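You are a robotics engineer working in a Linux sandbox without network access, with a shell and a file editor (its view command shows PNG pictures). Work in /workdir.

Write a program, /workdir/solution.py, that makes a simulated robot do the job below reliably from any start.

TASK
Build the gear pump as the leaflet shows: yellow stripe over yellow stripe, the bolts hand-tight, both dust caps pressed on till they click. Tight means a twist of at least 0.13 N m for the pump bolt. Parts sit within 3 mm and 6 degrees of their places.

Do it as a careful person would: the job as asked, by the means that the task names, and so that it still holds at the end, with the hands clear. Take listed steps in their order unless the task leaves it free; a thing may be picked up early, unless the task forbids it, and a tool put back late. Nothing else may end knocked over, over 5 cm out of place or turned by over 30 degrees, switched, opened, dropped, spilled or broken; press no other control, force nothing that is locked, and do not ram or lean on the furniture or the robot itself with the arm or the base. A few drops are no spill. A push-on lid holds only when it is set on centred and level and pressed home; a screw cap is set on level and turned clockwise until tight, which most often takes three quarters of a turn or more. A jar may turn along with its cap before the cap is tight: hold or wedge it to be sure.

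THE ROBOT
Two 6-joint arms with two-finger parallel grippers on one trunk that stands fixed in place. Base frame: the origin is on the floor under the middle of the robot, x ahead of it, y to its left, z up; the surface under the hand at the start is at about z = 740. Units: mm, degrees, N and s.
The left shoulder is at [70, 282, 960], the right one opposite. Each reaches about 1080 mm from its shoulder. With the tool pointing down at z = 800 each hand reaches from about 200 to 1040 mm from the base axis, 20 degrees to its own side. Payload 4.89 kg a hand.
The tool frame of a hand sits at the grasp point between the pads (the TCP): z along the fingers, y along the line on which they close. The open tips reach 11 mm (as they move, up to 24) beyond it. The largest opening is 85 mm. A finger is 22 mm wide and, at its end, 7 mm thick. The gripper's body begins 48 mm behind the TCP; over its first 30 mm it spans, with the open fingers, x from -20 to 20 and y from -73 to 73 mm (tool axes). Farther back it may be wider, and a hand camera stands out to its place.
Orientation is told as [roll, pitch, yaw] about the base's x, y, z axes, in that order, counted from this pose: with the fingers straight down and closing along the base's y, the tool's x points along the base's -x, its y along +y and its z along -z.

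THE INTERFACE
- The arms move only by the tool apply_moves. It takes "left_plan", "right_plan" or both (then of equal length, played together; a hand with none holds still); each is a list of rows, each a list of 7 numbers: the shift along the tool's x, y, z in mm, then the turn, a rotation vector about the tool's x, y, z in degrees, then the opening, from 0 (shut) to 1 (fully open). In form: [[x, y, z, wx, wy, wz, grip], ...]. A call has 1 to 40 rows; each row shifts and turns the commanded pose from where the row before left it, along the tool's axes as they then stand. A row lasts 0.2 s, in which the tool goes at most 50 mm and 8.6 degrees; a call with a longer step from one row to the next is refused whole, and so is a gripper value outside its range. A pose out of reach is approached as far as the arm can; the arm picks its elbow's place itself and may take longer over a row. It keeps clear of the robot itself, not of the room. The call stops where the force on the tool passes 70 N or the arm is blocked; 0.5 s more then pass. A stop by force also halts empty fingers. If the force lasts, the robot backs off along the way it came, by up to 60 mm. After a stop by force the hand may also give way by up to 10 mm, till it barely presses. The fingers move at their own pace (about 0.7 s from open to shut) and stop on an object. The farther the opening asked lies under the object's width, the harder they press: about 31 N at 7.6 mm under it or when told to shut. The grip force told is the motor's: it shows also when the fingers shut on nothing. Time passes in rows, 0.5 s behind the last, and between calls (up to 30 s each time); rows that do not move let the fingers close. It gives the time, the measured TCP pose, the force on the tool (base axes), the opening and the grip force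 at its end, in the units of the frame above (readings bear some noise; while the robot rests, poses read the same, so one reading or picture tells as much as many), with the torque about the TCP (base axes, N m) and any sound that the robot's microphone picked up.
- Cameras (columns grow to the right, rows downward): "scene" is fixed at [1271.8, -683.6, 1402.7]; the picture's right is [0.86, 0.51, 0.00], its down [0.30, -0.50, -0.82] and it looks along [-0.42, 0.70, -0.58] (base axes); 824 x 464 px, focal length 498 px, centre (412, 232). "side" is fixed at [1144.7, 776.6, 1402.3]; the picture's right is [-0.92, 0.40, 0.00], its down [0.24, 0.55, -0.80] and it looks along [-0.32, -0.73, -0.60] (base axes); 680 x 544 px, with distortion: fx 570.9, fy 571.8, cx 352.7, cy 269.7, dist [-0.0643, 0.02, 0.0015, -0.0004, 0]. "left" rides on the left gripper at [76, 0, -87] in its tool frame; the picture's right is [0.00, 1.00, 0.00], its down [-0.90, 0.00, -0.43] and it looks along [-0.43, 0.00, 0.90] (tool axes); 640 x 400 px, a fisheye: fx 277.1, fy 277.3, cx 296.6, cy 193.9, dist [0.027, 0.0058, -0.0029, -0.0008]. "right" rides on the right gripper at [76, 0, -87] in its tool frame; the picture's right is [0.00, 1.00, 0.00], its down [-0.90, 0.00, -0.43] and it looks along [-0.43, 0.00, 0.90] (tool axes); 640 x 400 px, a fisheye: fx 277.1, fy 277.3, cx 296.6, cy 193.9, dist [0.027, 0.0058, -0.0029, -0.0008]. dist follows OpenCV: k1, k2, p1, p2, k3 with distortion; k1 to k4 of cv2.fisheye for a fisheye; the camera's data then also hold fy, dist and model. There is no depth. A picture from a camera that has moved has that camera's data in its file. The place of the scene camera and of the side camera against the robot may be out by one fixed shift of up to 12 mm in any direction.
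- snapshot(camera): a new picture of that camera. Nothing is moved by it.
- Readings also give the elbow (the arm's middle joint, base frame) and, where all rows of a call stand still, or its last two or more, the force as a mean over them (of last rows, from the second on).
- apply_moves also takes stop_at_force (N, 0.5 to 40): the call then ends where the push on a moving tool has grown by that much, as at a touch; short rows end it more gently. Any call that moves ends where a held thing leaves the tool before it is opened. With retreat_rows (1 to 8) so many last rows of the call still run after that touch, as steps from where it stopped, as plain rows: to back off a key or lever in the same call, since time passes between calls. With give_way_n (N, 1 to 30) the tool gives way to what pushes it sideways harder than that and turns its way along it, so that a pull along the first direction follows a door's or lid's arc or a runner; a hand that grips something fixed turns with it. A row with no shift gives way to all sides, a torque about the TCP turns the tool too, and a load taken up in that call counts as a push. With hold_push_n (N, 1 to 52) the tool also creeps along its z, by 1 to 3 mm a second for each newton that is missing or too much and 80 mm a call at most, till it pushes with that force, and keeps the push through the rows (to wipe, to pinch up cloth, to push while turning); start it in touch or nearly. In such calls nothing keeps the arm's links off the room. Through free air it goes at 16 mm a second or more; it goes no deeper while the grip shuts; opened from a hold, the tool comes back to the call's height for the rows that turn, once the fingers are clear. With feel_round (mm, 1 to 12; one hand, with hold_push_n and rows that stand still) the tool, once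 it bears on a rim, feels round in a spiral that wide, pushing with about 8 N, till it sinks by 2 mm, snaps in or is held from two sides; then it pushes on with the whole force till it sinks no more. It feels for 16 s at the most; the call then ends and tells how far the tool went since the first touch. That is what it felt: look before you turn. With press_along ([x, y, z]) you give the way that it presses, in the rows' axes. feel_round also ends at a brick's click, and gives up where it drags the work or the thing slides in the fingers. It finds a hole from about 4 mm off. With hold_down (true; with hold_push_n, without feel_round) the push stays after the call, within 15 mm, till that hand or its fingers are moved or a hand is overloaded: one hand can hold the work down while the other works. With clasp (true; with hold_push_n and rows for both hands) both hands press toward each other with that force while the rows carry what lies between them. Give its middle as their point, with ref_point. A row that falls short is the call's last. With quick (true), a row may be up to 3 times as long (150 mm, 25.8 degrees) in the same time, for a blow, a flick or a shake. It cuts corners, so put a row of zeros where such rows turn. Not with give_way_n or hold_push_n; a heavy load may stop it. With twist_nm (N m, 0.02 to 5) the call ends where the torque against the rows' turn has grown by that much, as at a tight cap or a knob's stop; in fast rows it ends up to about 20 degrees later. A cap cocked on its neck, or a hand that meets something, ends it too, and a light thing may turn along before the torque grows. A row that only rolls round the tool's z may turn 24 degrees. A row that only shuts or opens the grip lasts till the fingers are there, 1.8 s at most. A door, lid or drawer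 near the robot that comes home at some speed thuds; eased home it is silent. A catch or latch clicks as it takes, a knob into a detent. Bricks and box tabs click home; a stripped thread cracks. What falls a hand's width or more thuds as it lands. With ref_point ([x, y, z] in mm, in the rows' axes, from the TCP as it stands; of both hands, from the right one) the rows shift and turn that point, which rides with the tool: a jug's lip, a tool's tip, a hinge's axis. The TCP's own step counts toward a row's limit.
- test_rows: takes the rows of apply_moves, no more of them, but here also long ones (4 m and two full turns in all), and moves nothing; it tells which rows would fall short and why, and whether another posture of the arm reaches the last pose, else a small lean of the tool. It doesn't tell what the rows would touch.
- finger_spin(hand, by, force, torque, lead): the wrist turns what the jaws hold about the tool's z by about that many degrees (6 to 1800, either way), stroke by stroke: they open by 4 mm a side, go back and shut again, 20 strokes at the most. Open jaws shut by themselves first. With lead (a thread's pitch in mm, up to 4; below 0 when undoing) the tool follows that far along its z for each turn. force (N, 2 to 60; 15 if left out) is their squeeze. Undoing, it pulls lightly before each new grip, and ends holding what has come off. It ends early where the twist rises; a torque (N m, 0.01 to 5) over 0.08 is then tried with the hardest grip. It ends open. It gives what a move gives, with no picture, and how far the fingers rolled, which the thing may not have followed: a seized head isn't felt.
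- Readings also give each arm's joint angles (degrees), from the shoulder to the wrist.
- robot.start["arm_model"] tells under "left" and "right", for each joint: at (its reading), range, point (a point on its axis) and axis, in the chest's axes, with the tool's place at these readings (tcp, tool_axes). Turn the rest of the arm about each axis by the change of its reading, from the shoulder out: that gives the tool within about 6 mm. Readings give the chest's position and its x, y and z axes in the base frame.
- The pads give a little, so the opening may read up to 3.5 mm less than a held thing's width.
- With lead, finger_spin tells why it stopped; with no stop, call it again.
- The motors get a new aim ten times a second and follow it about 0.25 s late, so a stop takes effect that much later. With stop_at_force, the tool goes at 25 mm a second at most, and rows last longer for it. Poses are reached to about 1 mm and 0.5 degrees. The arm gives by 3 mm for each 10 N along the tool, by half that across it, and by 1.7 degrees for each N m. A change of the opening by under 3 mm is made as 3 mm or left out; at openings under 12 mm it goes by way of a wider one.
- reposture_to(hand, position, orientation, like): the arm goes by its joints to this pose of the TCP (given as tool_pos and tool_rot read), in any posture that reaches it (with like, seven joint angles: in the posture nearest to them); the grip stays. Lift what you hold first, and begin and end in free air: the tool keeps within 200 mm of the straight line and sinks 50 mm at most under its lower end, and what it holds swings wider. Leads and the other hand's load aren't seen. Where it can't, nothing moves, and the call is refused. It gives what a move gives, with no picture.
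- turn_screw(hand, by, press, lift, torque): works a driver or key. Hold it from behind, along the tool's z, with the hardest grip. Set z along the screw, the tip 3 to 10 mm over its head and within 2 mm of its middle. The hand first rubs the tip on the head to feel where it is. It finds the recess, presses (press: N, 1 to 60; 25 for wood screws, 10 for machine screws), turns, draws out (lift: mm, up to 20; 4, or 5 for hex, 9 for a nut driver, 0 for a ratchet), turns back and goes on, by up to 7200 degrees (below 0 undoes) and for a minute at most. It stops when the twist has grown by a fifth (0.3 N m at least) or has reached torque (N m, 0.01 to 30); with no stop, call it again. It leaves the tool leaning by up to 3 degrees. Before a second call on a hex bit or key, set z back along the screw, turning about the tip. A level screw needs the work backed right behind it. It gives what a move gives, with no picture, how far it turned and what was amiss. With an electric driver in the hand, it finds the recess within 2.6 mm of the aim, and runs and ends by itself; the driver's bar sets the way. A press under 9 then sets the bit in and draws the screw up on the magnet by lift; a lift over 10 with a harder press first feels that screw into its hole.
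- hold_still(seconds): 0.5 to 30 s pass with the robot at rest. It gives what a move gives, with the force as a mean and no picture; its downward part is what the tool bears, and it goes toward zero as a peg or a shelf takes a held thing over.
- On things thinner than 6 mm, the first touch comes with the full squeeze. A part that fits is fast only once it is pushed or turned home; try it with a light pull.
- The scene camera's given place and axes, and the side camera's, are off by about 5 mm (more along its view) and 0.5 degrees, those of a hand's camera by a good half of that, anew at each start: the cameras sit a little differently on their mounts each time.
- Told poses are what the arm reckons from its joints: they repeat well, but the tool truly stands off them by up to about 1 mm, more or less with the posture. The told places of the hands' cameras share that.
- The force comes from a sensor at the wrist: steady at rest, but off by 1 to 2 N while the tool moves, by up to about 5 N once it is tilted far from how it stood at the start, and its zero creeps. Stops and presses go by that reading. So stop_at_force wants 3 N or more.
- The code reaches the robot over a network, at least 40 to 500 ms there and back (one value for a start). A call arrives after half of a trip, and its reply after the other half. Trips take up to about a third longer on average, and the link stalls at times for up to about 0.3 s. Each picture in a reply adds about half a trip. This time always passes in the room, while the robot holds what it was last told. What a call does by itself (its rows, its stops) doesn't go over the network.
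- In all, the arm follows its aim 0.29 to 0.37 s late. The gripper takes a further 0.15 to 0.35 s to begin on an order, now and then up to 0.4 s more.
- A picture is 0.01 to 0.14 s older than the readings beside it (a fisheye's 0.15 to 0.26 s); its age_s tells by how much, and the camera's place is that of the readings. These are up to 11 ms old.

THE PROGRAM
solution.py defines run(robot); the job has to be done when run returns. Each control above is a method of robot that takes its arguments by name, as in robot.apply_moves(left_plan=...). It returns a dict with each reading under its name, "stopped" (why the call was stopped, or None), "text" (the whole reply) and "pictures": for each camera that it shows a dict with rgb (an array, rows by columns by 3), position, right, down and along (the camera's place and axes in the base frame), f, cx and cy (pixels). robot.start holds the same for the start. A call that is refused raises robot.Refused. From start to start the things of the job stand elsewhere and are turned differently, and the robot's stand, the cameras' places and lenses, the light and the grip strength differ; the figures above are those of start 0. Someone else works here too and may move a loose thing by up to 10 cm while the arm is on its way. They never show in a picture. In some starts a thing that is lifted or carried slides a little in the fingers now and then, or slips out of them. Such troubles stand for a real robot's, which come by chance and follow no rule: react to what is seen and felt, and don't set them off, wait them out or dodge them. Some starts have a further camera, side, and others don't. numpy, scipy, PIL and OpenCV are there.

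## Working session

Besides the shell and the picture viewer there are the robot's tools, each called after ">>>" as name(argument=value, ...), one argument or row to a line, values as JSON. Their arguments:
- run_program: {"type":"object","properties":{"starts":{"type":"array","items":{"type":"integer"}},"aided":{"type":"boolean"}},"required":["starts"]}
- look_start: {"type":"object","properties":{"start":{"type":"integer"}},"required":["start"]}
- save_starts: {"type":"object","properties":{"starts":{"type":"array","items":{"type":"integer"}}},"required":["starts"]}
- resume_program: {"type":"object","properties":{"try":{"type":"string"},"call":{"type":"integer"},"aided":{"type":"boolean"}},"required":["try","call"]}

Start 0 reads:
t: 0.0
left_tool_pos: [623.7, 326.5, 1091.4]
left_tool_rot: [0.0, 0.0, 0.0]
left_wrist_force: [0.0, 0.0, 0.0]
left_moment: [0.0, 0.0, 0.0]
left_width: 85.1
left_gripper_force: 0.0
left_joint angles: [-4.1, 8.9, 0.0, 87.9, 96.9, 90.0, -4.1]
left_elbow: [126.0, 418.0, 1380.1]
right_tool_pos: [662.8, -293.7, 1023.9]
right_tool_rot: [0.0, 0.0, 0.0]
right_wrist_force: [0.0, 0.0, 0.0]
right_moment: [0.0, 0.0, 0.0]
right_width: 85.1
right_gripper_force: 0.1
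right_joint angles: [-0.7, 16.8, 0.0, 88.2, 104.9, 90.0, -0.8]
right_elbow: [183.1, -415.0, 1367.0]
chest position: [-0.0, -0.1, 960.2]
chest axes: [[1.0, 0.0, 0.0], [0.0, 1.0, 0.0], [0.0, 0.0, 1.0]]
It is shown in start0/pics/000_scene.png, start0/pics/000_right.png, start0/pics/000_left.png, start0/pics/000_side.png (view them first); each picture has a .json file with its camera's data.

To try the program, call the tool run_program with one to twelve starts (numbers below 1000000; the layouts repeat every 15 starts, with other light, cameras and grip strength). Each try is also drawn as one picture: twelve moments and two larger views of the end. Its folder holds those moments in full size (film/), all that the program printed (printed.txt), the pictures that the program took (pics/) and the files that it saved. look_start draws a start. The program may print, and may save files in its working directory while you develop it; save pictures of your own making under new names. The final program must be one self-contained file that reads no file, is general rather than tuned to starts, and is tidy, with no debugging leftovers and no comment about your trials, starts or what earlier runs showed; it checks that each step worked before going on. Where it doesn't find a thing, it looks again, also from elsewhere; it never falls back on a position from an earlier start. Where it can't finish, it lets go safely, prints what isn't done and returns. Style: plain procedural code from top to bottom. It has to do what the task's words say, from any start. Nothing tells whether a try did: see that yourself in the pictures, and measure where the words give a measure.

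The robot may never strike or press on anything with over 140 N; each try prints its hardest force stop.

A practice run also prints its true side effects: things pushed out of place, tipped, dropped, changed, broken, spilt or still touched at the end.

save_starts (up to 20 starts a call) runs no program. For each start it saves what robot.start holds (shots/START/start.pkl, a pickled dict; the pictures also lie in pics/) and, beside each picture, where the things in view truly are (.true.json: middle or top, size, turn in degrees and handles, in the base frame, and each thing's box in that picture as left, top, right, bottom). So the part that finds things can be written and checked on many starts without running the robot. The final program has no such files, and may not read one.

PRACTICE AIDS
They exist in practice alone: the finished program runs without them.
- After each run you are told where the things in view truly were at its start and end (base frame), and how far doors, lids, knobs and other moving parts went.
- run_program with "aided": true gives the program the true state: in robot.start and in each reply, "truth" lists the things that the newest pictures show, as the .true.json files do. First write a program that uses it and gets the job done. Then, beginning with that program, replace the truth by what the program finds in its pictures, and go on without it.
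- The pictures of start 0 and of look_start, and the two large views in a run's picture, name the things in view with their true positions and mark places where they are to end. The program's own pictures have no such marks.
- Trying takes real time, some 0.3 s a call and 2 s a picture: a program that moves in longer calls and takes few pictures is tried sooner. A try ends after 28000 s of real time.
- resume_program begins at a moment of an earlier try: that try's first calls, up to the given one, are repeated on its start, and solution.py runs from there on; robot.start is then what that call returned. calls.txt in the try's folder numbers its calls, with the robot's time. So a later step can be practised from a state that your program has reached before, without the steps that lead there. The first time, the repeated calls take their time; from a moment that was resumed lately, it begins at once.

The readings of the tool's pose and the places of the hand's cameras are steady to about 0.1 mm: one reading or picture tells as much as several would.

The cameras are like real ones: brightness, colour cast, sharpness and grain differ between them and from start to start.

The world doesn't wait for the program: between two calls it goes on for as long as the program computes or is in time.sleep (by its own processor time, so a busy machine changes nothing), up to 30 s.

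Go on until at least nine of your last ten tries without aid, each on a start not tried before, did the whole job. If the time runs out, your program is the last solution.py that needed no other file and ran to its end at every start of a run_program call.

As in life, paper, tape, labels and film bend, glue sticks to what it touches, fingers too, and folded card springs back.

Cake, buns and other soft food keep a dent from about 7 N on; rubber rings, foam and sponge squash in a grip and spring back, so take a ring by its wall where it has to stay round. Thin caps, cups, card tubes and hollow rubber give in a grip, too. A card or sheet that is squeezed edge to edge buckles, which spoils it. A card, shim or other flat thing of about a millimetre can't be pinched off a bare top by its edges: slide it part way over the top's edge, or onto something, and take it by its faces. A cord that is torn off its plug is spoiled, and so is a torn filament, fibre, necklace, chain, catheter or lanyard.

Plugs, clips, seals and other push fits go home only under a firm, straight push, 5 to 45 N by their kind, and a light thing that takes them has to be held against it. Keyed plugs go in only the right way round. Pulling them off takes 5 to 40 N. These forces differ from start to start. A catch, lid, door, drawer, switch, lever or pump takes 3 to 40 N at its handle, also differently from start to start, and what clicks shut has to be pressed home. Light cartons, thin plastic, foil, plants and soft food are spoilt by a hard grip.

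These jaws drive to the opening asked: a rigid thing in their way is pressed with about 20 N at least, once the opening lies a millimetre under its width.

```bash
cd /workdir; ls -laR . | head -60; cat start0/pics/*.json; nproc; free -g; python3 -c "import numpy, scipy, cv2, PIL; print(numpy.__version__, scipy.__version__, cv2.__version__, PIL.__version__)"; python3 --version
```

```text
.:
total 16
drwxr-xr-x  4 agent agent 4096 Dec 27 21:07 .
drwxr-xr-x 22 root  root  4096 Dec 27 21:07 ..
drwxr-xr-x  2 agent agent 4096 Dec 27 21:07 pics
drwxr-xr-x  3 agent agent 4096 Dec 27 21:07 start0

./pics:
total 8
drwxr-xr-x 2 agent agent 4096 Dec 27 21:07 .
drwxr-xr-x 4 agent agent 4096 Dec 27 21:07 ..

./start0:
total 12
drwxr-xr-x 3 agent agent 4096 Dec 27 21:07 .
drwxr-xr-x 4 agent agent 4096 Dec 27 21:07 ..
drwxr-xr-x 2 agent agent 4096 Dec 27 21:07 pics

./start0/pics:
total 1864
drwxr-xr-x 2 agent agent   4096 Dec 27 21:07 .
drwxr-xr-x 3 agent agent   4096 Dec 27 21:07 ..
-rw-r--r-- 1 agent agent    271 Jan  1  1970 000_left.json
-rw-r--r-- 1 agent agent 390065 Jan  1  1970 000_left.png
-rw-r--r-- 1 agent agent    272 Jan  1  1970 000_right.json
-rw-r--r-- 1 agent agent 353567 Jan  1  1970 000_right.png
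-rw-r--r-- 1 agent agent    197 Jan  1  1970 000_scene.json
-rw-r--r-- 1 agent agent 653453 Jan  1  1970 000_scene.png
-rw-r--r-- 1 agent agent    273 Jan  1  1970 000_side.json
-rw-r--r-- 1 agent agent 478270 Jan  1  1970 000_side.png
{"position": [547.3, 326.4, 1178.1], "right": [-0.0004, 1.0, -0.0004], "down": [0.9026, 0.0006, 0.4306], "along": [0.4306, -0.0003, -0.9026], "f": 277.1, "cx": 296.6, "cy": 193.9, "fy": 277.3, "dist": [0.027, 0.0058, -0.0029, -0.0008], "model": "fisheye", "age_s": 0.247}{"position": [586.8, -293.9, 1110.9], "right": [-0.0006, 1.0, -0.0004], "down": [0.9034, 0.0007, 0.4288], "along": [0.4288, -0.0001, -0.9034], "f": 277.1, "cx": 296.6, "cy": 193.9, "fy": 277.3, "dist": [0.027, 0.0058, -0.0029, -0.0008], "model": "fisheye", "age_s": 0.233}{"position": [1271.8, -683.6, 1402.7], "right": [0.8589, 0.5121, 0.0], "down": [0.2956, -0.4958, -0.8166], "along": [-0.4182, 0.7014, -0.5772], "f": 498.1, "cx": 412.0, "cy": 232.0, "age_s": 0.028}{"position": [1144.7, 776.6, 1402.3], "right": [-0.9159, 0.4013, 0.0], "down": [0.2418, 0.5519, -0.7981], "along": [-0.3203, -0.731, -0.6026], "f": 570.9, "cx": 352.7, "cy": 269.7, "fy": 571.8, "dist": [-0.0643, 0.02, 0.0015, -0.0004, 0], "model": "radial", "age_s": 0.031}2
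               total        used        free      shared  buff/cache   available
Mem:               3           0           3           0           0           3
Swap:              0           0           0
2.3.5 1.16.1 4.12.0 12.3.0
Python 3.13.15
```

View /workdir/start0/pics/000_scene.png

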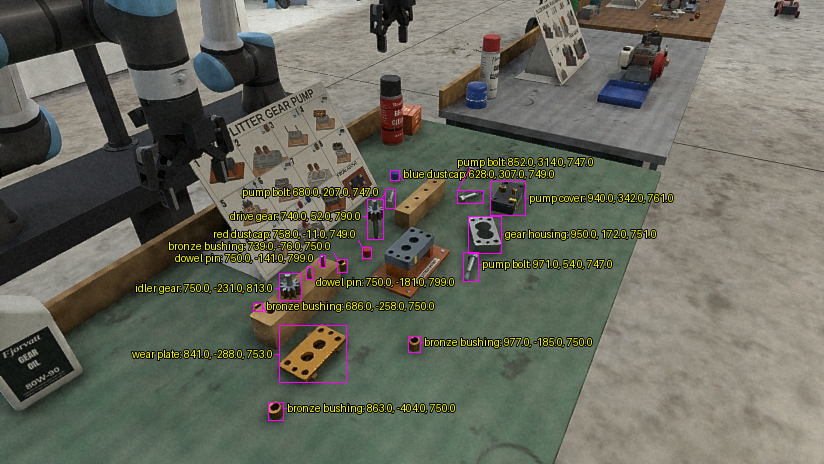

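View /workdir/start0/pics/000_right.png

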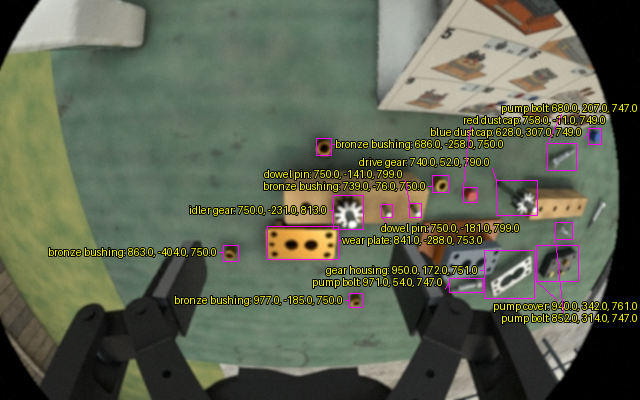

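View /workdir/start0/pics/000_left.png

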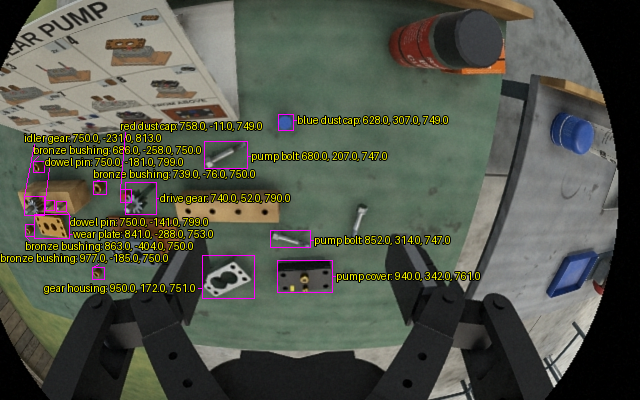

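View /workdir/start0/pics/000_side.png

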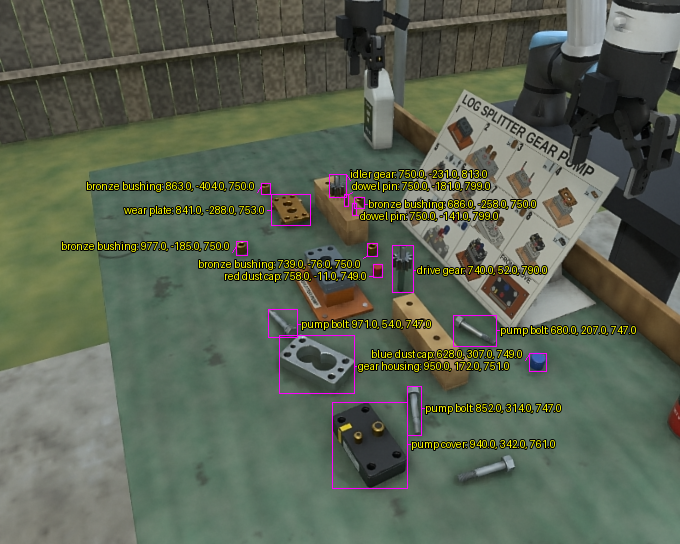

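>>> save_starts(
  starts=[0,1,2,3,4,5,6,7,8,9,10,11,12,13,14],
)

```text
shots/0: start.pkl, pics/000_scene.true.json, pics/000_right.true.json, pics/000_left.true.json, pics/000_side.true.json
shots/1: start.pkl, pics/000_scene.true.json, pics/000_right.true.json, pics/000_left.true.json, pics/000_side.true.json
shots/2: start.pkl, pics/000_scene.true.json, pics/000_right.true.json, pics/000_left.true.json, pics/000_side.true.json
shots/3: start.pkl, pics/000_scene.true.json, pics/000_right.true.json, pics/000_left.true.json, pics/000_side.true.json
shots/4: start.pkl, pics/000_scene.true.json, pics/000_right.true.json, pics/000_left.true.json, pics/000_side.true.json
shots/5: start.pkl, pics/000_scene.true.json, pics/000_right.true.json, pics/000_left.true.json, pics/000_side.true.json
shots/6: start.pkl, pics/000_scene.true.json, pics/000_right.true.json, pics/000_left.true.json, pics/000_side.true.json
shots/7: start.pkl, pics/000_scene.true.json, pics/000_right.true.json, pics/000_left.true.json, pics/000_side.true.json
shots/8: start.pkl, pics/000_scene.true.json, pics/000_right.true.json, pics/000_left.true.json, pics/000_side.true.json
shots/9: start.pkl, pics/000_scene.true.json, pics/000_right.true.json, pics/000_left.true.json, pics/000_side.true.json
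shots/10: start.pkl, pics/000_scene.true.json, pics/000_right.true.json, pics/000_left.true.json, pics/000_side.true.json
shots/11: start.pkl, pics/000_scene.true.json, pics/000_right.true.json, pics/000_left.true.json, pics/000_side.true.json
shots/12: start.pkl, pics/000_scene.true.json, pics/000_right.true.json, pics/000_left.true.json, pics/000_side.true.json
shots/13: start.pkl, pics/000_scene.true.json, pics/000_right.true.json, pics/000_left.true.json, pics/000_side.true.json
shots/14: start.pkl, pics/000_scene.true.json, pics/000_right.true.json, pics/000_left.true.json, pics/000_side.true.json
```

```bash
cd /workdir; ls shots/0 shots/0/pics; cat shots/0/pics/000_scene.true.json; echo; python3 -c "
import pickle
s=pickle.load(open('shots/0/start.pkl','rb'))
for k,v in s.items():
    if k=='pictures':
        for c,p in v.items(): print(c,{a:(b if a!='rgb' else b.shape) for a,b in p.items()})
    else: print(k,':',v)
"
```

```text
shots/0:
pics
start.pkl

shots/0/pics:
000_left.json
000_left.png
000_left.true.json
000_right.json
000_right.png
000_right.true.json
000_scene.json
000_scene.png
000_scene.true.json
000_side.json
000_side.png
000_side.true.json
{"time_s": 0.0, "things": [{"name": "bronze bushing", "centre": [739.0, -76.0, 750.0], "size": [20.0, 20.0, 20.0], "yaw": -115.0, "tilt": 0, "foot_top_z": [740.0, 760.0], "box": [337, 259, 347, 272]}, {"name": "bronze bushing", "centre": [863.0, -404.0, 750.0], "size": [20.0, 20.0, 20.0], "yaw": 4.0, "tilt": 0, "foot_top_z": [740.0, 760.0], "box": [268, 402, 283, 420]}, {"name": "bronze bushing", "centre": [977.0, -185.0, 750.0], "size": [20.0, 20.0, 20.0], "yaw": 53.0, "tilt": 0, "foot_top_z": [740.0, 760.0], "box": [408, 336, 420, 352]}, {"name": "bronze bushing", "centre": [686.0, -258.0, 750.0], "size": [20.0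, 20.0, 20.0], "yaw": 57.0, "tilt": 0, "foot_top_z": [740.0, 760.0], "box": [253, 303, 262, 311]}, {"name": "dowel pin", "centre": [750.0, -181.0, 799.0], "size": [8.0, 8.0, 50.0], "yaw": 90.0, "tilt": 0, "foot_top_z": [774.0, 824.0], "box": [306, 267, 312, 279]}, {"name": "dowel pin", "centre": [750.0, -141.0, 799.0], "size": [8.0, 8.0, 50.0], "yaw": 90.0, "tilt": 0, "foot_top_z": [774.0, 824.0], "box": [320, 255, 325, 267]}, {"name": "drive gear", "centre": [740.0, 52.0, 790.0], "size": [36.0, 34.0, 100.0], "yaw": 132.0, "tilt": 0, "foot_top_z": [740.0, 840.0], "box": [367, 199, 383, 239]}, {"name": "idler gear", "centre": [750.0, -231.0, 813.0], "size": [36.0, 34.0, 62.0], "yaw": 90.0, "tilt": 0, "foot_top_z": [782.0, 844.0], "box": [279, 273, 301, 300]}, {"name": "wear plate", "centre": [841.0, -288.0, 753.0], "size": [108.0, 58.0, 8.0], "yaw": 89.0, "tilt": 0, "foot_top_z": [749.0, 757.0], "box": [279, 325, 346, 382]}, {"name": "gear housing", "centre": [950.0, 172.0, 751.0], "size": [108.0, 58.0, 22.0], "yaw": 123.0, "tilt": 0, "foot_top_z": [740.0, 762.0], "box": [468, 216, 501, 253]}, {"name": "pump cover", "centre": [940.0, 342.0, 761.0], "size": [108.0, 58.0, 42.0], "yaw": 95.0, "tilt": 0, "foot_top_z": [740.0, 782.0], "box": [490, 181, 525, 215]}, {"name": "blue dust cap", "centre": [628.0, 307.0, 749.0], "size": [23.0, 23.0, 18.0], "yaw": -109.0, "tilt": 0, "foot_top_z": [740.0, 758.0], "box": [390, 170, 399, 180]}, {"name": "red dust cap", "centre": [758.0, -11.0, 749.0], "size": [18.0, 18.0, 18.0], "yaw": -148.0, "tilt": 0, "foot_top_z": [740.0, 758.0], "box": [362, 247, 371, 258]}, {"name": "pump bolt", "centre": [680.0, 207.0, 747.0], "size": [20.0, 20.0, 76.0], "yaw": -177.0, "tilt": 85, "foot_top_z": [733.0, 762.0], "box": [385, 189, 395, 208]}, {"name":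 "pump bolt", "centre": [852.0, 314.0, 747.0], "size": [20.0, 20.0, 76.0], "yaw": -1.0, "tilt": 85, "foot_top_z": [733.0, 762.0], "box": [457, 190, 483, 203]}, {"name": "pump bolt", "centre": [971.0, 54.0, 747.0], "size": [20.0, 20.0, 76.0], "yaw": -9.0, "tilt": 85, "foot_top_z": [733.0, 762.0], "box": [463, 252, 478, 281]}]}
stopped : None
text : t: 0.0
left_tool_pos: [623.7, 326.5, 1091.4]
left_tool_rot: [0.0, 0.0, 0.0]
left_wrist_force: [0.0, 0.0, 0.0]
left_moment: [0.0, 0.0, 0.0]
left_width: 85.1
left_gripper_force: 0.0
left_joint angles: [-4.1, 8.9, 0.0, 87.9, 96.9, 90.0, -4.1]
left_elbow: [126.0, 418.0, 1380.1]
right_tool_pos: [662.8, -293.7, 1023.9]
right_tool_rot: [0.0, 0.0, 0.0]
right_wrist_force: [0.0, 0.0, 0.0]
right_moment: [0.0, 0.0, 0.0]
right_width: 85.1
right_gripper_force: 0.1
right_joint angles: [-0.7, 16.8, 0.0, 88.2, 104.9, 90.0, -0.8]
right_elbow: [183.1, -415.0, 1367.0]
chest position: [-0.0, -0.1, 960.2]
chest axes: [[1.0, 0.0, 0.0], [0.0, 1.0, 0.0], [0.0, 0.0, 1.0]]
t : 0.0
left_tool_pos : [623.7, 326.5, 1091.4]
left_tool_rot : [0.0, 0.0, 0.0]
left_wrist_force : [0.0, 0.0, 0.0]
left_moment : [0.0, 0.0, 0.0]
left_width : 85.1
left_gripper_force : 0.0
left_joint angles : [-4.1, 8.9, 0.0, 87.9, 96.9, 90.0, -4.1]
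left_elbow : [126.0, 418.0, 1380.1]
right_tool_pos : [662.8, -293.7, 1023.9]
right_tool_rot : [0.0, 0.0, 0.0]
right_wrist_force : [0.0, 0.0, 0.0]
right_moment : [0.0, 0.0, 0.0]
right_width : 85.1
right_gripper_force : 0.1
right_joint angles : [-0.7, 16.8, 0.0, 88.2, 104.9, 90.0, -0.8]
right_elbow : [183.1, -415.0, 1367.0]
chest position : [-0.0, -0.1, 960.2]
chest axes : [[1.0, 0.0, 0.0], [0.0, 1.0, 0.0], [0.0, 0.0, 1.0]]
scene {'position': array([1271.8, -683.6, 1402.7]), 'right': array([0.8589, 0.5121, 0.    ]), 'down': array([ 0.2956, -0.4958, -0.8166]), 'along': array([-0.4182,  0.7014, -0.5772]), 'f': 498.1, 'cx': 412.0, 'cy': 232.0, 'age_s': 0.028, 'rgb': (464, 824, 3)}
right {'position': array([ 586.8, -293.9, 1110.9]), 'right': array([-6.e-04,  1.e+00, -4.e-04]), 'down': array([9.034e-01, 7.000e-04, 4.288e-01]), 'along': array([ 4.288e-01, -1.000e-04, -9.034e-01]), 'f': 277.1, 'cx': 296.6, 'cy': 193.9, 'fy': 277.3, 'dist': array([ 0.027 ,  0.0058, -0.0029, -0.0008]), 'model': 'fisheye', 'age_s': 0.233, 'rgb': (400, 640, 3)}
left {'position': array([ 547.3,  326.4, 1178.1]), 'right': array([-4.e-04,  1.e+00, -4.e-04]), 'down': array([9.026e-01, 6.000e-04, 4.306e-01]), 'along': array([ 4.306e-01, -3.000e-04, -9.026e-01]), 'f': 277.1, 'cx': 296.6, 'cy': 193.9, 'fy': 277.3, 'dist': array([ 0.027 ,  0.0058, -0.0029, -0.0008]), 'model': 'fisheye', 'age_s': 0.247, 'rgb': (400, 640, 3)}
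side {'position': array([1144.7,  776.6, 1402.3]), 'right': array([-0.9159,  0.4013,  0.    ]), 'down': array([ 0.2418,  0.5519, -0.7981]), 'along': array([-0.3203, -0.731 , -0.6026]), 'f': 570.9, 'cx': 352.7, 'cy': 269.7, 'fy': 571.8, 'dist': array([-0.0643,  0.02  ,  0.0015, -0.0004,  0.    ]), 'model': 'radial', 'age_s': 0.031, 'rgb': (544, 680, 3)}
arm_model : {'left': {'at': [-4.14, 8.95, 0.0, 87.86, 96.85, 89.98, -4.13], 'range': [[-170.0, 170.0], [-95.0, 112.0], [0.0, 0.0], [2.0, 164.0], [-66.0, 273.0], [-170.0, 170.0], [-175.0, 175.0]], 'point': [[60.0, 420.0, 0.0], [70.0, 282.4, 0.0], [70.0, 282.4, 0.0], [126.4, 417.8, 419.8], [514.7, 445.9, 373.3], [523.8, 319.2, 373.3], [623.6, 326.4, 273.4]], 'axis': [[0.0, 0.0, -1.0], [-0.0721, 0.9974, 0.0], [0.0, 0.0, 0.0], [-0.0721, 0.9974, 0.0], [0.0721, -0.9974, 0.0], [0.9974, 0.0721, 0.0007], [-0.0008, 0.0002, 1.0]], 'slides': [False, False, False, False, False, False, False], 'tcp': [623.7, 326.4, 131.4], 'tool_axes': [[-1.0, -0.0001, -0.0008], [-0.0001, 1.0, -0.0002], [0.0008, -0.0002, -1.0]]}, 'right': {'at': [-0.73, 16.78, 0.0, 88.16, 104.9, 89.99, -0.76], 'range': [[-170.0, 170.0], [-95.0, 112.0], [0.0, 0.0], [2.0, 164.0], [-66.0, 273.0], [-170.0, 170.0], [-175.0, 175.0]], 'point': [[60.0, -420.0, 0.0], [61.8, -282.0, 0.0], [61.8, -282.0, 0.0], [182.7, -414.6, 406.9], [561.5, -419.4, 305.9], [563.1, -292.4, 305.9], [663.0, -293.7, 205.8]], 'axis': [[0.0, 0.0, 1.0], [0.0128, 0.9999, 0.0], [0.0, 0.0, 0.0], [0.0128, 0.9999, 0.0], [-0.0128, -0.9999, 0.0], [-0.9999, 0.0128, 0.0006], [-0.0006, 0.0002, -1.0]], 'slides': [False, False, False, False, False, False, False], 'tcp': [662.9, -293.6, 63.8], 'tool_axes': [[-1.0, -0.0005, 0.0006], [-0.0005, 1.0, 0.0002], [-0.0006, 0.0002, -1.0]]}}
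```

```bash
cd /workdir; mkdir -p tools view; cat > tools/summ.py <<'E'
import pickle, json, glob, sys
import numpy as np
for s in sorted(int(x.split('/')[-1]) for x in glob.glob('shots/*')):
    st=pickle.load(open(f'shots/{s}/start.pkl','rb'))
    print('=====',s,'L',st['left_tool_pos'],st['left_tool_rot'],'R',st['right_tool_pos'],st['right_tool_rot'],'chest',st['chest position'], st['chest axes'])
    for c,p in st['pictures'].items(): print('   ',c,p['rgb'].shape,p['position'],p['f'],p['cx'],p['cy'],p.get('model'))
    th={}
    for f in glob.glob(f'shots/{s}/pics/*.true.json'):
        for t in json.load(open(f))['things']:
            th[(t['name'],tuple(t['centre']))]=t
    for k in sorted(th):
        t=th[k]; print('      ',t['name'],t['centre'],t['size'],t['yaw'],t['tilt'],t['foot_top_z'], {a:b for a,b in t.items() if a not in('name','centre','size','yaw','tilt','foot_top_z','box')} or '')
E
python3 tools/summ.py > view/summ.txt; head -130 view/summ.txt
```

```text
===== 0 L [623.7, 326.5, 1091.4] [0.0, 0.0, 0.0] R [662.8, -293.7, 1023.9] [0.0, 0.0, 0.0] chest [-0.0, -0.1, 960.2] [[1.0, 0.0, 0.0], [0.0, 1.0, 0.0], [0.0, 0.0, 1.0]]
    scene (464, 824, 3) [1271.8 -683.6 1402.7] 498.1 412.0 232.0 None
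    right (400, 640, 3) [ 586.8 -293.9 1110.9] 277.1 296.6 193.9 fisheye
    left (400, 640, 3) [ 547.3  326.4 1178.1] 277.1 296.6 193.9 fisheye
    side (544, 680, 3) [1144.7  776.6 1402.3] 570.9 352.7 269.7 radial
       blue dust cap [628.0, 307.0, 749.0] [23.0, 23.0, 18.0] -109.0 0 [740.0, 758.0] 
       bronze bushing [686.0, -258.0, 750.0] [20.0, 20.0, 20.0] 57.0 0 [740.0, 760.0] 
       bronze bushing [739.0, -76.0, 750.0] [20.0, 20.0, 20.0] -115.0 0 [740.0, 760.0] 
       bronze bushing [863.0, -404.0, 750.0] [20.0, 20.0, 20.0] 4.0 0 [740.0, 760.0] 
       bronze bushing [977.0, -185.0, 750.0] [20.0, 20.0, 20.0] 53.0 0 [740.0, 760.0] 
       dowel pin [750.0, -181.0, 799.0] [8.0, 8.0, 50.0] 90.0 0 [774.0, 824.0] 
       dowel pin [750.0, -141.0, 799.0] [8.0, 8.0, 50.0] 90.0 0 [774.0, 824.0] 
       drive gear [740.0, 52.0, 790.0] [36.0, 34.0, 100.0] 132.0 0 [740.0, 840.0] 
       gear housing [950.0, 172.0, 751.0] [108.0, 58.0, 22.0] 123.0 0 [740.0, 762.0] 
       idler gear [750.0, -231.0, 813.0] [36.0, 34.0, 62.0] 90.0 0 [782.0, 844.0] 
       pump bolt [680.0, 207.0, 747.0] [20.0, 20.0, 76.0] -177.0 85 [733.0, 762.0] 
       pump bolt [852.0, 314.0, 747.0] [20.0, 20.0, 76.0] -1.0 85 [733.0, 762.0] 
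       pump bolt [971.0, 54.0, 747.0] [20.0, 20.0, 76.0] -9.0 85 [733.0, 762.0] 
       pump cover [940.0, 342.0, 761.0] [108.0, 58.0, 42.0] 95.0 0 [740.0, 782.0] 
       red dust cap [758.0, -11.0, 749.0] [18.0, 18.0, 18.0] -148.0 0 [740.0, 758.0] 
       wear plate [841.0, -288.0, 753.0] [108.0, 58.0, 8.0] 89.0 0 [749.0, 757.0] 
===== 1 L [532.1, 314.7, 1081.8] [0.0, 0.0, 0.0] R [539.0, -154.2, 1090.7] [0.0, 0.0, 0.0] chest [-0.0, -0.0, 959.9] [[1.0, 0.0, 0.0], [0.0, 1.0, 0.0], [0.0, 0.0, 1.0]]
    scene (464, 824, 3) [1324.2  674.9 1517. ] 499.3 412.0 232.0 None
    right (400, 640, 3) [ 462.5 -154.2 1177.4] 277.1 296.6 193.9 fisheye
    left (400, 640, 3) [ 455.5  314.9 1168.7] 277.1 296.6 193.9 fisheye
    side (544, 680, 3) [1095.  -658.1 1516.7] 504.0 352.7 269.7 radial
       blue dust cap [702.0, 229.0, 749.0] [23.0, 23.0, 18.0] 68.0 0 [740.0, 758.0] 
       bronze bushing [669.0, -82.0, 750.0] [20.0, 20.0, 20.0] -86.0 0 [740.0, 760.0] 
       bronze bushing [675.0, -264.0, 750.0] [20.0, 20.0, 20.0] -144.0 0 [740.0, 760.0] 
       bronze bushing [714.0, -25.0, 750.0] [20.0, 20.0, 20.0] -63.0 0 [740.0, 760.0] 
       bronze bushing [971.0, -20.0, 750.0] [20.0, 20.0, 20.0] 151.0 0 [740.0, 760.0] 
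       dowel pin [750.0, -181.0, 799.0] [8.0, 8.0, 50.0] 90.0 0 [774.0, 824.0] 
       dowel pin [750.0, -141.0, 799.0] [8.0, 8.0, 50.0] 90.0 0 [774.0, 824.0] 
       drive gear [911.0, -225.0, 790.0] [36.0, 34.0, 100.0] -85.0 0 [740.0, 840.0] 
       gear housing [1087.0, 161.0, 751.0] [108.0, 58.0, 22.0] -118.0 0 [740.0, 762.0] 
       idler gear [750.0, -231.0, 813.0] [36.0, 34.0, 62.0] 90.0 0 [782.0, 844.0] 
       pump bolt [647.0, 271.0, 747.0] [20.0, 20.0, 76.0] 156.0 85 [733.0, 762.0] 
       pump bolt [794.0, -45.0, 747.0] [20.0, 20.0, 76.0] -177.0 85 [731.0, 764.0] 
       pump bolt [995.0, 43.0, 747.0] [20.0, 20.0, 76.0] 132.0 85 [733.0, 762.0] 
       pump cover [963.0, 398.0, 761.0] [108.0, 58.0, 42.0] 0.0 0 [740.0, 782.0] 
       red dust cap [678.0, 186.0, 749.0] [18.0, 18.0, 18.0] -62.0 0 [740.0, 758.0] 
       wear plate [838.0, -290.0, 753.0] [108.0, 58.0, 8.0] 90.0 0 [749.0, 757.0] 
===== 2 L [540.5, 149.4, 1071.4] [0.0, 0.0, 0.0] R [508.6, -354.4, 1080.9] [0.0, 0.0, 0.0] chest [0.1, 0.0, 960.1] [[1.0, 0.0, 0.0], [0.0, 1.0, 0.0], [0.0, 0.0, 1.0]]
    scene (464, 824, 3) [ 537.4 -713.7 1669.1] 630.3 412.0 232.0 None
    right (400, 640, 3) [ 432.5 -354.5 1168.1] 277.1 296.6 193.9 fisheye
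    left (400, 640, 3) [ 464.1  149.4 1158.1] 277.1 296.6 193.9 fisheye
    side (544, 680, 3) [ 952.9  555.6 1669.3] 554.5 352.7 269.7 radial
       blue dust cap [859.0, -333.0, 749.0] [23.0, 23.0, 18.0] -137.0 0 [740.0, 758.0] 
       bronze bushing [653.0, 231.0, 750.0] [20.0, 20.0, 20.0] -148.0 0 [740.0, 760.0] 
       bronze bushing [662.0, -75.0, 750.0] [20.0, 20.0, 20.0] 160.0 0 [740.0, 760.0] 
       bronze bushing [848.0, 49.0, 750.0] [20.0, 20.0, 20.0] -133.0 0 [740.0, 760.0] 
       bronze bushing [952.0, -58.0, 750.0] [20.0, 20.0, 20.0] -50.0 0 [740.0, 760.0] 
       dowel pin [950.0, 41.0, 799.0] [8.0, 8.0, 50.0] -90.0 0 [774.0, 824.0] 
       dowel pin [950.0, 81.0, 799.0] [8.0, 8.0, 50.0] -90.0 0 [774.0, 824.0] 
       drive gear [710.0, 338.0, 790.0] [36.0, 34.0, 100.0] 172.0 0 [740.0, 840.0] 
       gear housing [684.0, -244.0, 751.0] [108.0, 58.0, 22.0] 122.0 0 [740.0, 762.0] 
       idler gear [950.0, 131.0, 813.0] [36.0, 34.0, 62.0] -90.0 0 [782.0, 844.0] 
       pump bolt [791.0, -418.0, 747.0] [20.0, 20.0, 76.0] 174.0 85 [733.0, 762.0] 
       pump bolt [821.0, -260.0, 747.0] [20.0, 20.0, 76.0] -94.0 85 [733.0, 762.0] 
       pump bolt [871.0, -1.0, 747.0] [20.0, 20.0, 76.0] 91.0 85 [733.0, 762.0] 
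       pump cover [1009.0, -453.0, 761.0] [108.0, 58.0, 42.0] 117.0 0 [740.0, 782.0] 
       red dust cap [797.0, -326.0, 749.0] [18.0, 18.0, 18.0] 92.0 0 [740.0, 758.0] 
       wear plate [863.0, 196.0, 753.0] [108.0, 58.0, 8.0] -89.0 0 [749.0, 757.0] 
===== 3 L [595.8, 239.3, 1098.6] [0.0, 0.0, 0.0] R [583.6, -184.8, 1094.2] [0.0, -0.1, 0.1] chest [0.1, -0.1, 960.0] [[1.0, 0.0, 0.0], [0.0, 1.0, 0.0], [0.0, 0.0, 1.0]]
    scene (464, 824, 3) [1262.6 -516.9 1517.2] 473.3 412.0 232.0 None
    right (400, 640, 3) [ 507.6 -184.5 1181.3] 277.1 296.6 193.9 fisheye
    left (400, 640, 3) [ 519.3  239.6 1185.3] 277.1 296.6 193.9 fisheye
    side (544, 680, 3) [1359.2  638.5 1632.4] 516.1 352.7 269.7 radial
       blue dust cap [836.0, 273.0, 749.0] [23.0, 23.0, 18.0] 51.0 0 [740.0, 758.0] 
       bronze bushing [676.0, -105.0, 750.0] [20.0, 20.0, 20.0] 165.0 0 [740.0, 760.0] 
       bronze bushing [804.0, -29.0, 750.0] [20.0, 20.0, 20.0] -103.0 0 [740.0, 760.0] 
       bronze bushing [852.0, -271.0, 750.0] [20.0, 20.0, 20.0] 69.0 0 [740.0, 760.0] 
       bronze bushing [1103.0, -200.0, 750.0] [20.0, 20.0, 20.0] 123.0 0 [740.0, 760.0] 
       dowel pin [750.0, -81.0, 799.0] [8.0, 8.0, 50.0] 90.0 0 [774.0, 824.0] 
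       dowel pin [750.0, -41.0, 799.0] [8.0, 8.0, 50.0] 90.0 0 [774.0, 824.0] 
       drive gear [896.0, -51.0, 790.0] [36.0, 34.0, 100.0] 72.0 0 [740.0, 840.0] 
       gear housing [1035.0, 166.0, 751.0] [108.0, 58.0, 22.0] 63.0 0 [740.0, 762.0] 
       idler gear [750.0, -131.0, 813.0] [36.0, 34.0, 62.0] 90.0 0 [782.0, 844.0] 
       pump bolt [724.0, 30.0, 747.0] [20.0, 20.0, 76.0] -93.0 85 [733.0, 762.0] 
       pump bolt [750.0, 123.0, 747.0] [20.0, 20.0, 76.0] -165.0 85 [733.0, 762.0] 
       pump bolt [769.0, 208.0, 747.0] [20.0, 20.0, 76.0] 71.0 85 [733.0, 762.0] 
       pump cover [970.0, 506.0, 761.0] [108.0, 58.0, 42.0] -46.0 0 [740.0, 782.0] 
       red dust cap [720.0, 290.0, 749.0] [18.0, 18.0, 18.0] 103.0 0 [740.0, 758.0] 
       wear plate [838.0, -186.0, 753.0] [108.0, 58.0, 8.0] 96.0 0 [749.0, 757.0] 
===== 4 L [577.4, 291.4, 1076.4] [0.0, 0.0, 0.0] R [682.6, -383.3, 1017.1] [-0.1, 0.0, 0.0] chest [-0.0, 0.1, 960.0] [[1.0, -0.0002, 0.0], [0.0002, 1.0, 0.0], [0.0, 0.0, 1.0]]
    scene (464, 824, 3) [ 591.6  740.9 1431.7] 602.0 412.0 232.0 None
    right (400, 640, 3) [ 606.7 -383.4 1104.2] 277.1 296.6 193.9 fisheye
    left (400, 640, 3) [ 500.9  291.6 1163.2] 277.1 296.6 193.9 fisheye
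    side (544, 680, 3) [1254.   335.8 1656.6] 566.8 352.7 269.7 radial
       blue dust cap [775.0, -290.0, 749.0] [23.0, 23.0, 18.0] -84.0 0 [740.0, 758.0] 
       bronze bushing [780.0, 269.0, 750.0] [20.0, 20.0, 20.0] -116.0 0 [740.0, 760.0] 
       bronze bushing [907.0, 105.0, 750.0] [20.0, 20.0, 20.0] -91.0 0 [740.0, 760.0] 
       bronze bushing [940.0, 360.0, 750.0] [20.0, 20.0, 20.0] 32.0 0 [740.0, 760.0] 
       bronze bushing [1033.0, 229.0, 750.0] [20.0, 20.0, 20.0] 85.0 0 [740.0, 760.0] 
       dowel pin [950.0, 141.0, 799.0] [8.0, 8.0, 50.0] -90.0 0 [774.0, 824.0] 
       dowel pin [950.0, 181.0, 799.0] [8.0, 8.0, 50.0] -90.0 0 [774.0, 824.0] 
       drive gear [818.0, 156.0, 790.0] [36.0, 34.0, 100.0] 70.0 0 [740.0, 840.0] 
       gear housing [739.0, -197.0, 751.0] [108.0, 58.0, 22.0] -31.0 0 [740.0, 762.0] 
       idler gear [950.0, 231.0, 813.0] [36.0, 34.0, 62.0] -90.0 0 [782.0, 844.0] 
       pump bolt [792.0, -388.0, 747.0] [20.0, 20.0, 76.0] -98.0 85 [733.0, 762.0] 
       pump bolt [838.0, -154.0, 747.0] [20.0, 20.0, 76.0] 24.0 85 [733.0, 762.0] 
       pump bolt [988.0, 32.0, 747.0] [20.0, 20.0, 76.0] 12.0 85 [733.0, 762.0] 
       pump cover [1062.0, -323.0, 761.0] [108.0, 58.0, 42.0] -90.0 0 [740.0, 782.0] 
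       red dust cap [751.0, -46.0, 749.0] [18.0, 18.0, 18.0] 179.0 0 [740.0, 758.0] 
       wear plate [865.0, 295.0, 753.0] [108.0, 58.0, 8.0] -85.0 0 [749.0, 757.0] 
===== 5 L [610.3, 384.9, 1093.3] [0.0, 0.0, 0.0] R [547.1, -122.4, 1106.8] [0.0, 0.0, 0.0] chest [0.2, -0.1, 960.0] [[1.0, 0.0, 0.0], [0.0, 1.0, 0.0], [0.0, 0.0, 1.0]]
    scene (464, 824, 3) [ 997.4  780.4 1578.9] 512.3 412.0 232.0 None
    right (400, 640, 3) [ 470.3 -122.2 1193.8] 277.1 296.6 193.9 fisheye
    left (400, 640, 3) [ 534.   384.9 1180.2] 277.1 296.6 193.9 fisheye
    side (544, 680, 3) [ 502.5  -93.2 1864.7] 689.3 352.7 269.7 radial
       blue dust cap [664.0, -92.0, 749.0] [23.0, 23.0, 18.0] -21.0 0 [740.0, 758.0] 
       bronze bushing [707.0, 183.0, 750.0] [20.0, 20.0, 20.0] -150.0 0 [740.0, 760.0] 
       bronze bushing [719.0, 229.0, 750.0] [20.0, 20.0, 20.0] 76.0 0 [740.0, 760.0] 
       bronze bushing [888.0, 295.0, 750.0] [20.0, 20.0, 20.0] 32.0 0 [740.0, 760.0] 
       bronze bushing [1045.0, 178.0, 750.0] [20.0, 20.0, 20.0] 108.0 0 [740.0, 760.0] 
       dowel pin [950.0, 241.0, 799.0] [8.0, 8.0, 50.0] -90.0 0 [774.0, 824.0] 
       dowel pin [950.0, 281.0, 799.0] [8.0, 8.0, 50.0] -90.0 0 [774.0, 824.0] 
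       drive gear [762.0, 292.0, 790.0] [36.0, 34.0, 100.0] -165.0 0 [740.0, 840.0] 
       gear housing [827.0, -92.0, 751.0] [108.0, 58.0, 22.0] 36.0 0 [740.0, 762.0] 
       idler gear [950.0, 331.0, 813.0] [36.0, 34.0, 62.0] -90.0 0 [782.0, 844.0] 
       pump bolt [706.0, -5.0, 748.0] [20.0, 20.0, 76.0] 59.0 85 [735.0, 760.0] 
       pump bolt [841.0, 196.0, 752.0] [20.0, 20.0, 76.0] 142.0 93 [740.0, 764.0] 
       pump bolt [924.0, 165.0, 747.0] [20.0, 20.0, 76.0] 49.0 86 [731.0, 764.0] 
       pump cover [1119.0, -302.0, 761.0] [108.0, 58.0, 42.0] -157.0 0 [740.0, 782.0] 
       red dust cap [848.0, -196.0, 749.0] [18.0, 18.0, 18.0] -21.0 0 [740.0, 758.0] 
       wear plate [862.0, 390.0, 753.0] [108.0, 58.0, 8.0] -90.0 0 [749.0, 757.0] 
===== 6 L [618.3, 266.1, 1025.1] [0.0, 0.0, 0.1] R [620.5, -325.3, 1026.9] [0.0, 0.0, 0.0] chest [0.1, -0.1, 959.8] [[1.0, 0.0004, 0.0], [-0.0004, 1.0, 0.0], [0.0, 0.0, 1.0]]
    scene (464, 824, 3) [1452.6  646.6 1460.4] 609.5 412.0 232.0 None
    right (400, 640, 3) [ 544.6 -325.2 1114. ] 277.1 296.6 193.9 fisheye
    left (400, 640, 3) [ 542.   265.8 1112.1] 277.1 296.6 193.9 fisheye
```

```bash
cd /workdir; python3 -c "
import cv2,numpy as np
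ims=[cv2.resize(cv2.imread(f'shots/{s}/pics/000_scene.png'),(824,464)) for s in range(15)]
for k in range(0,15,4):
    g=ims[k:k+4]
    while len(g)<4: g.append(np.zeros_like(ims[0]))
    cv2.imwrite(f'view/sc{k}.png',np.vstack([np.hstack(g[:2]),np.hstack(g[2:])]))
"
```

```text
(no output)
```

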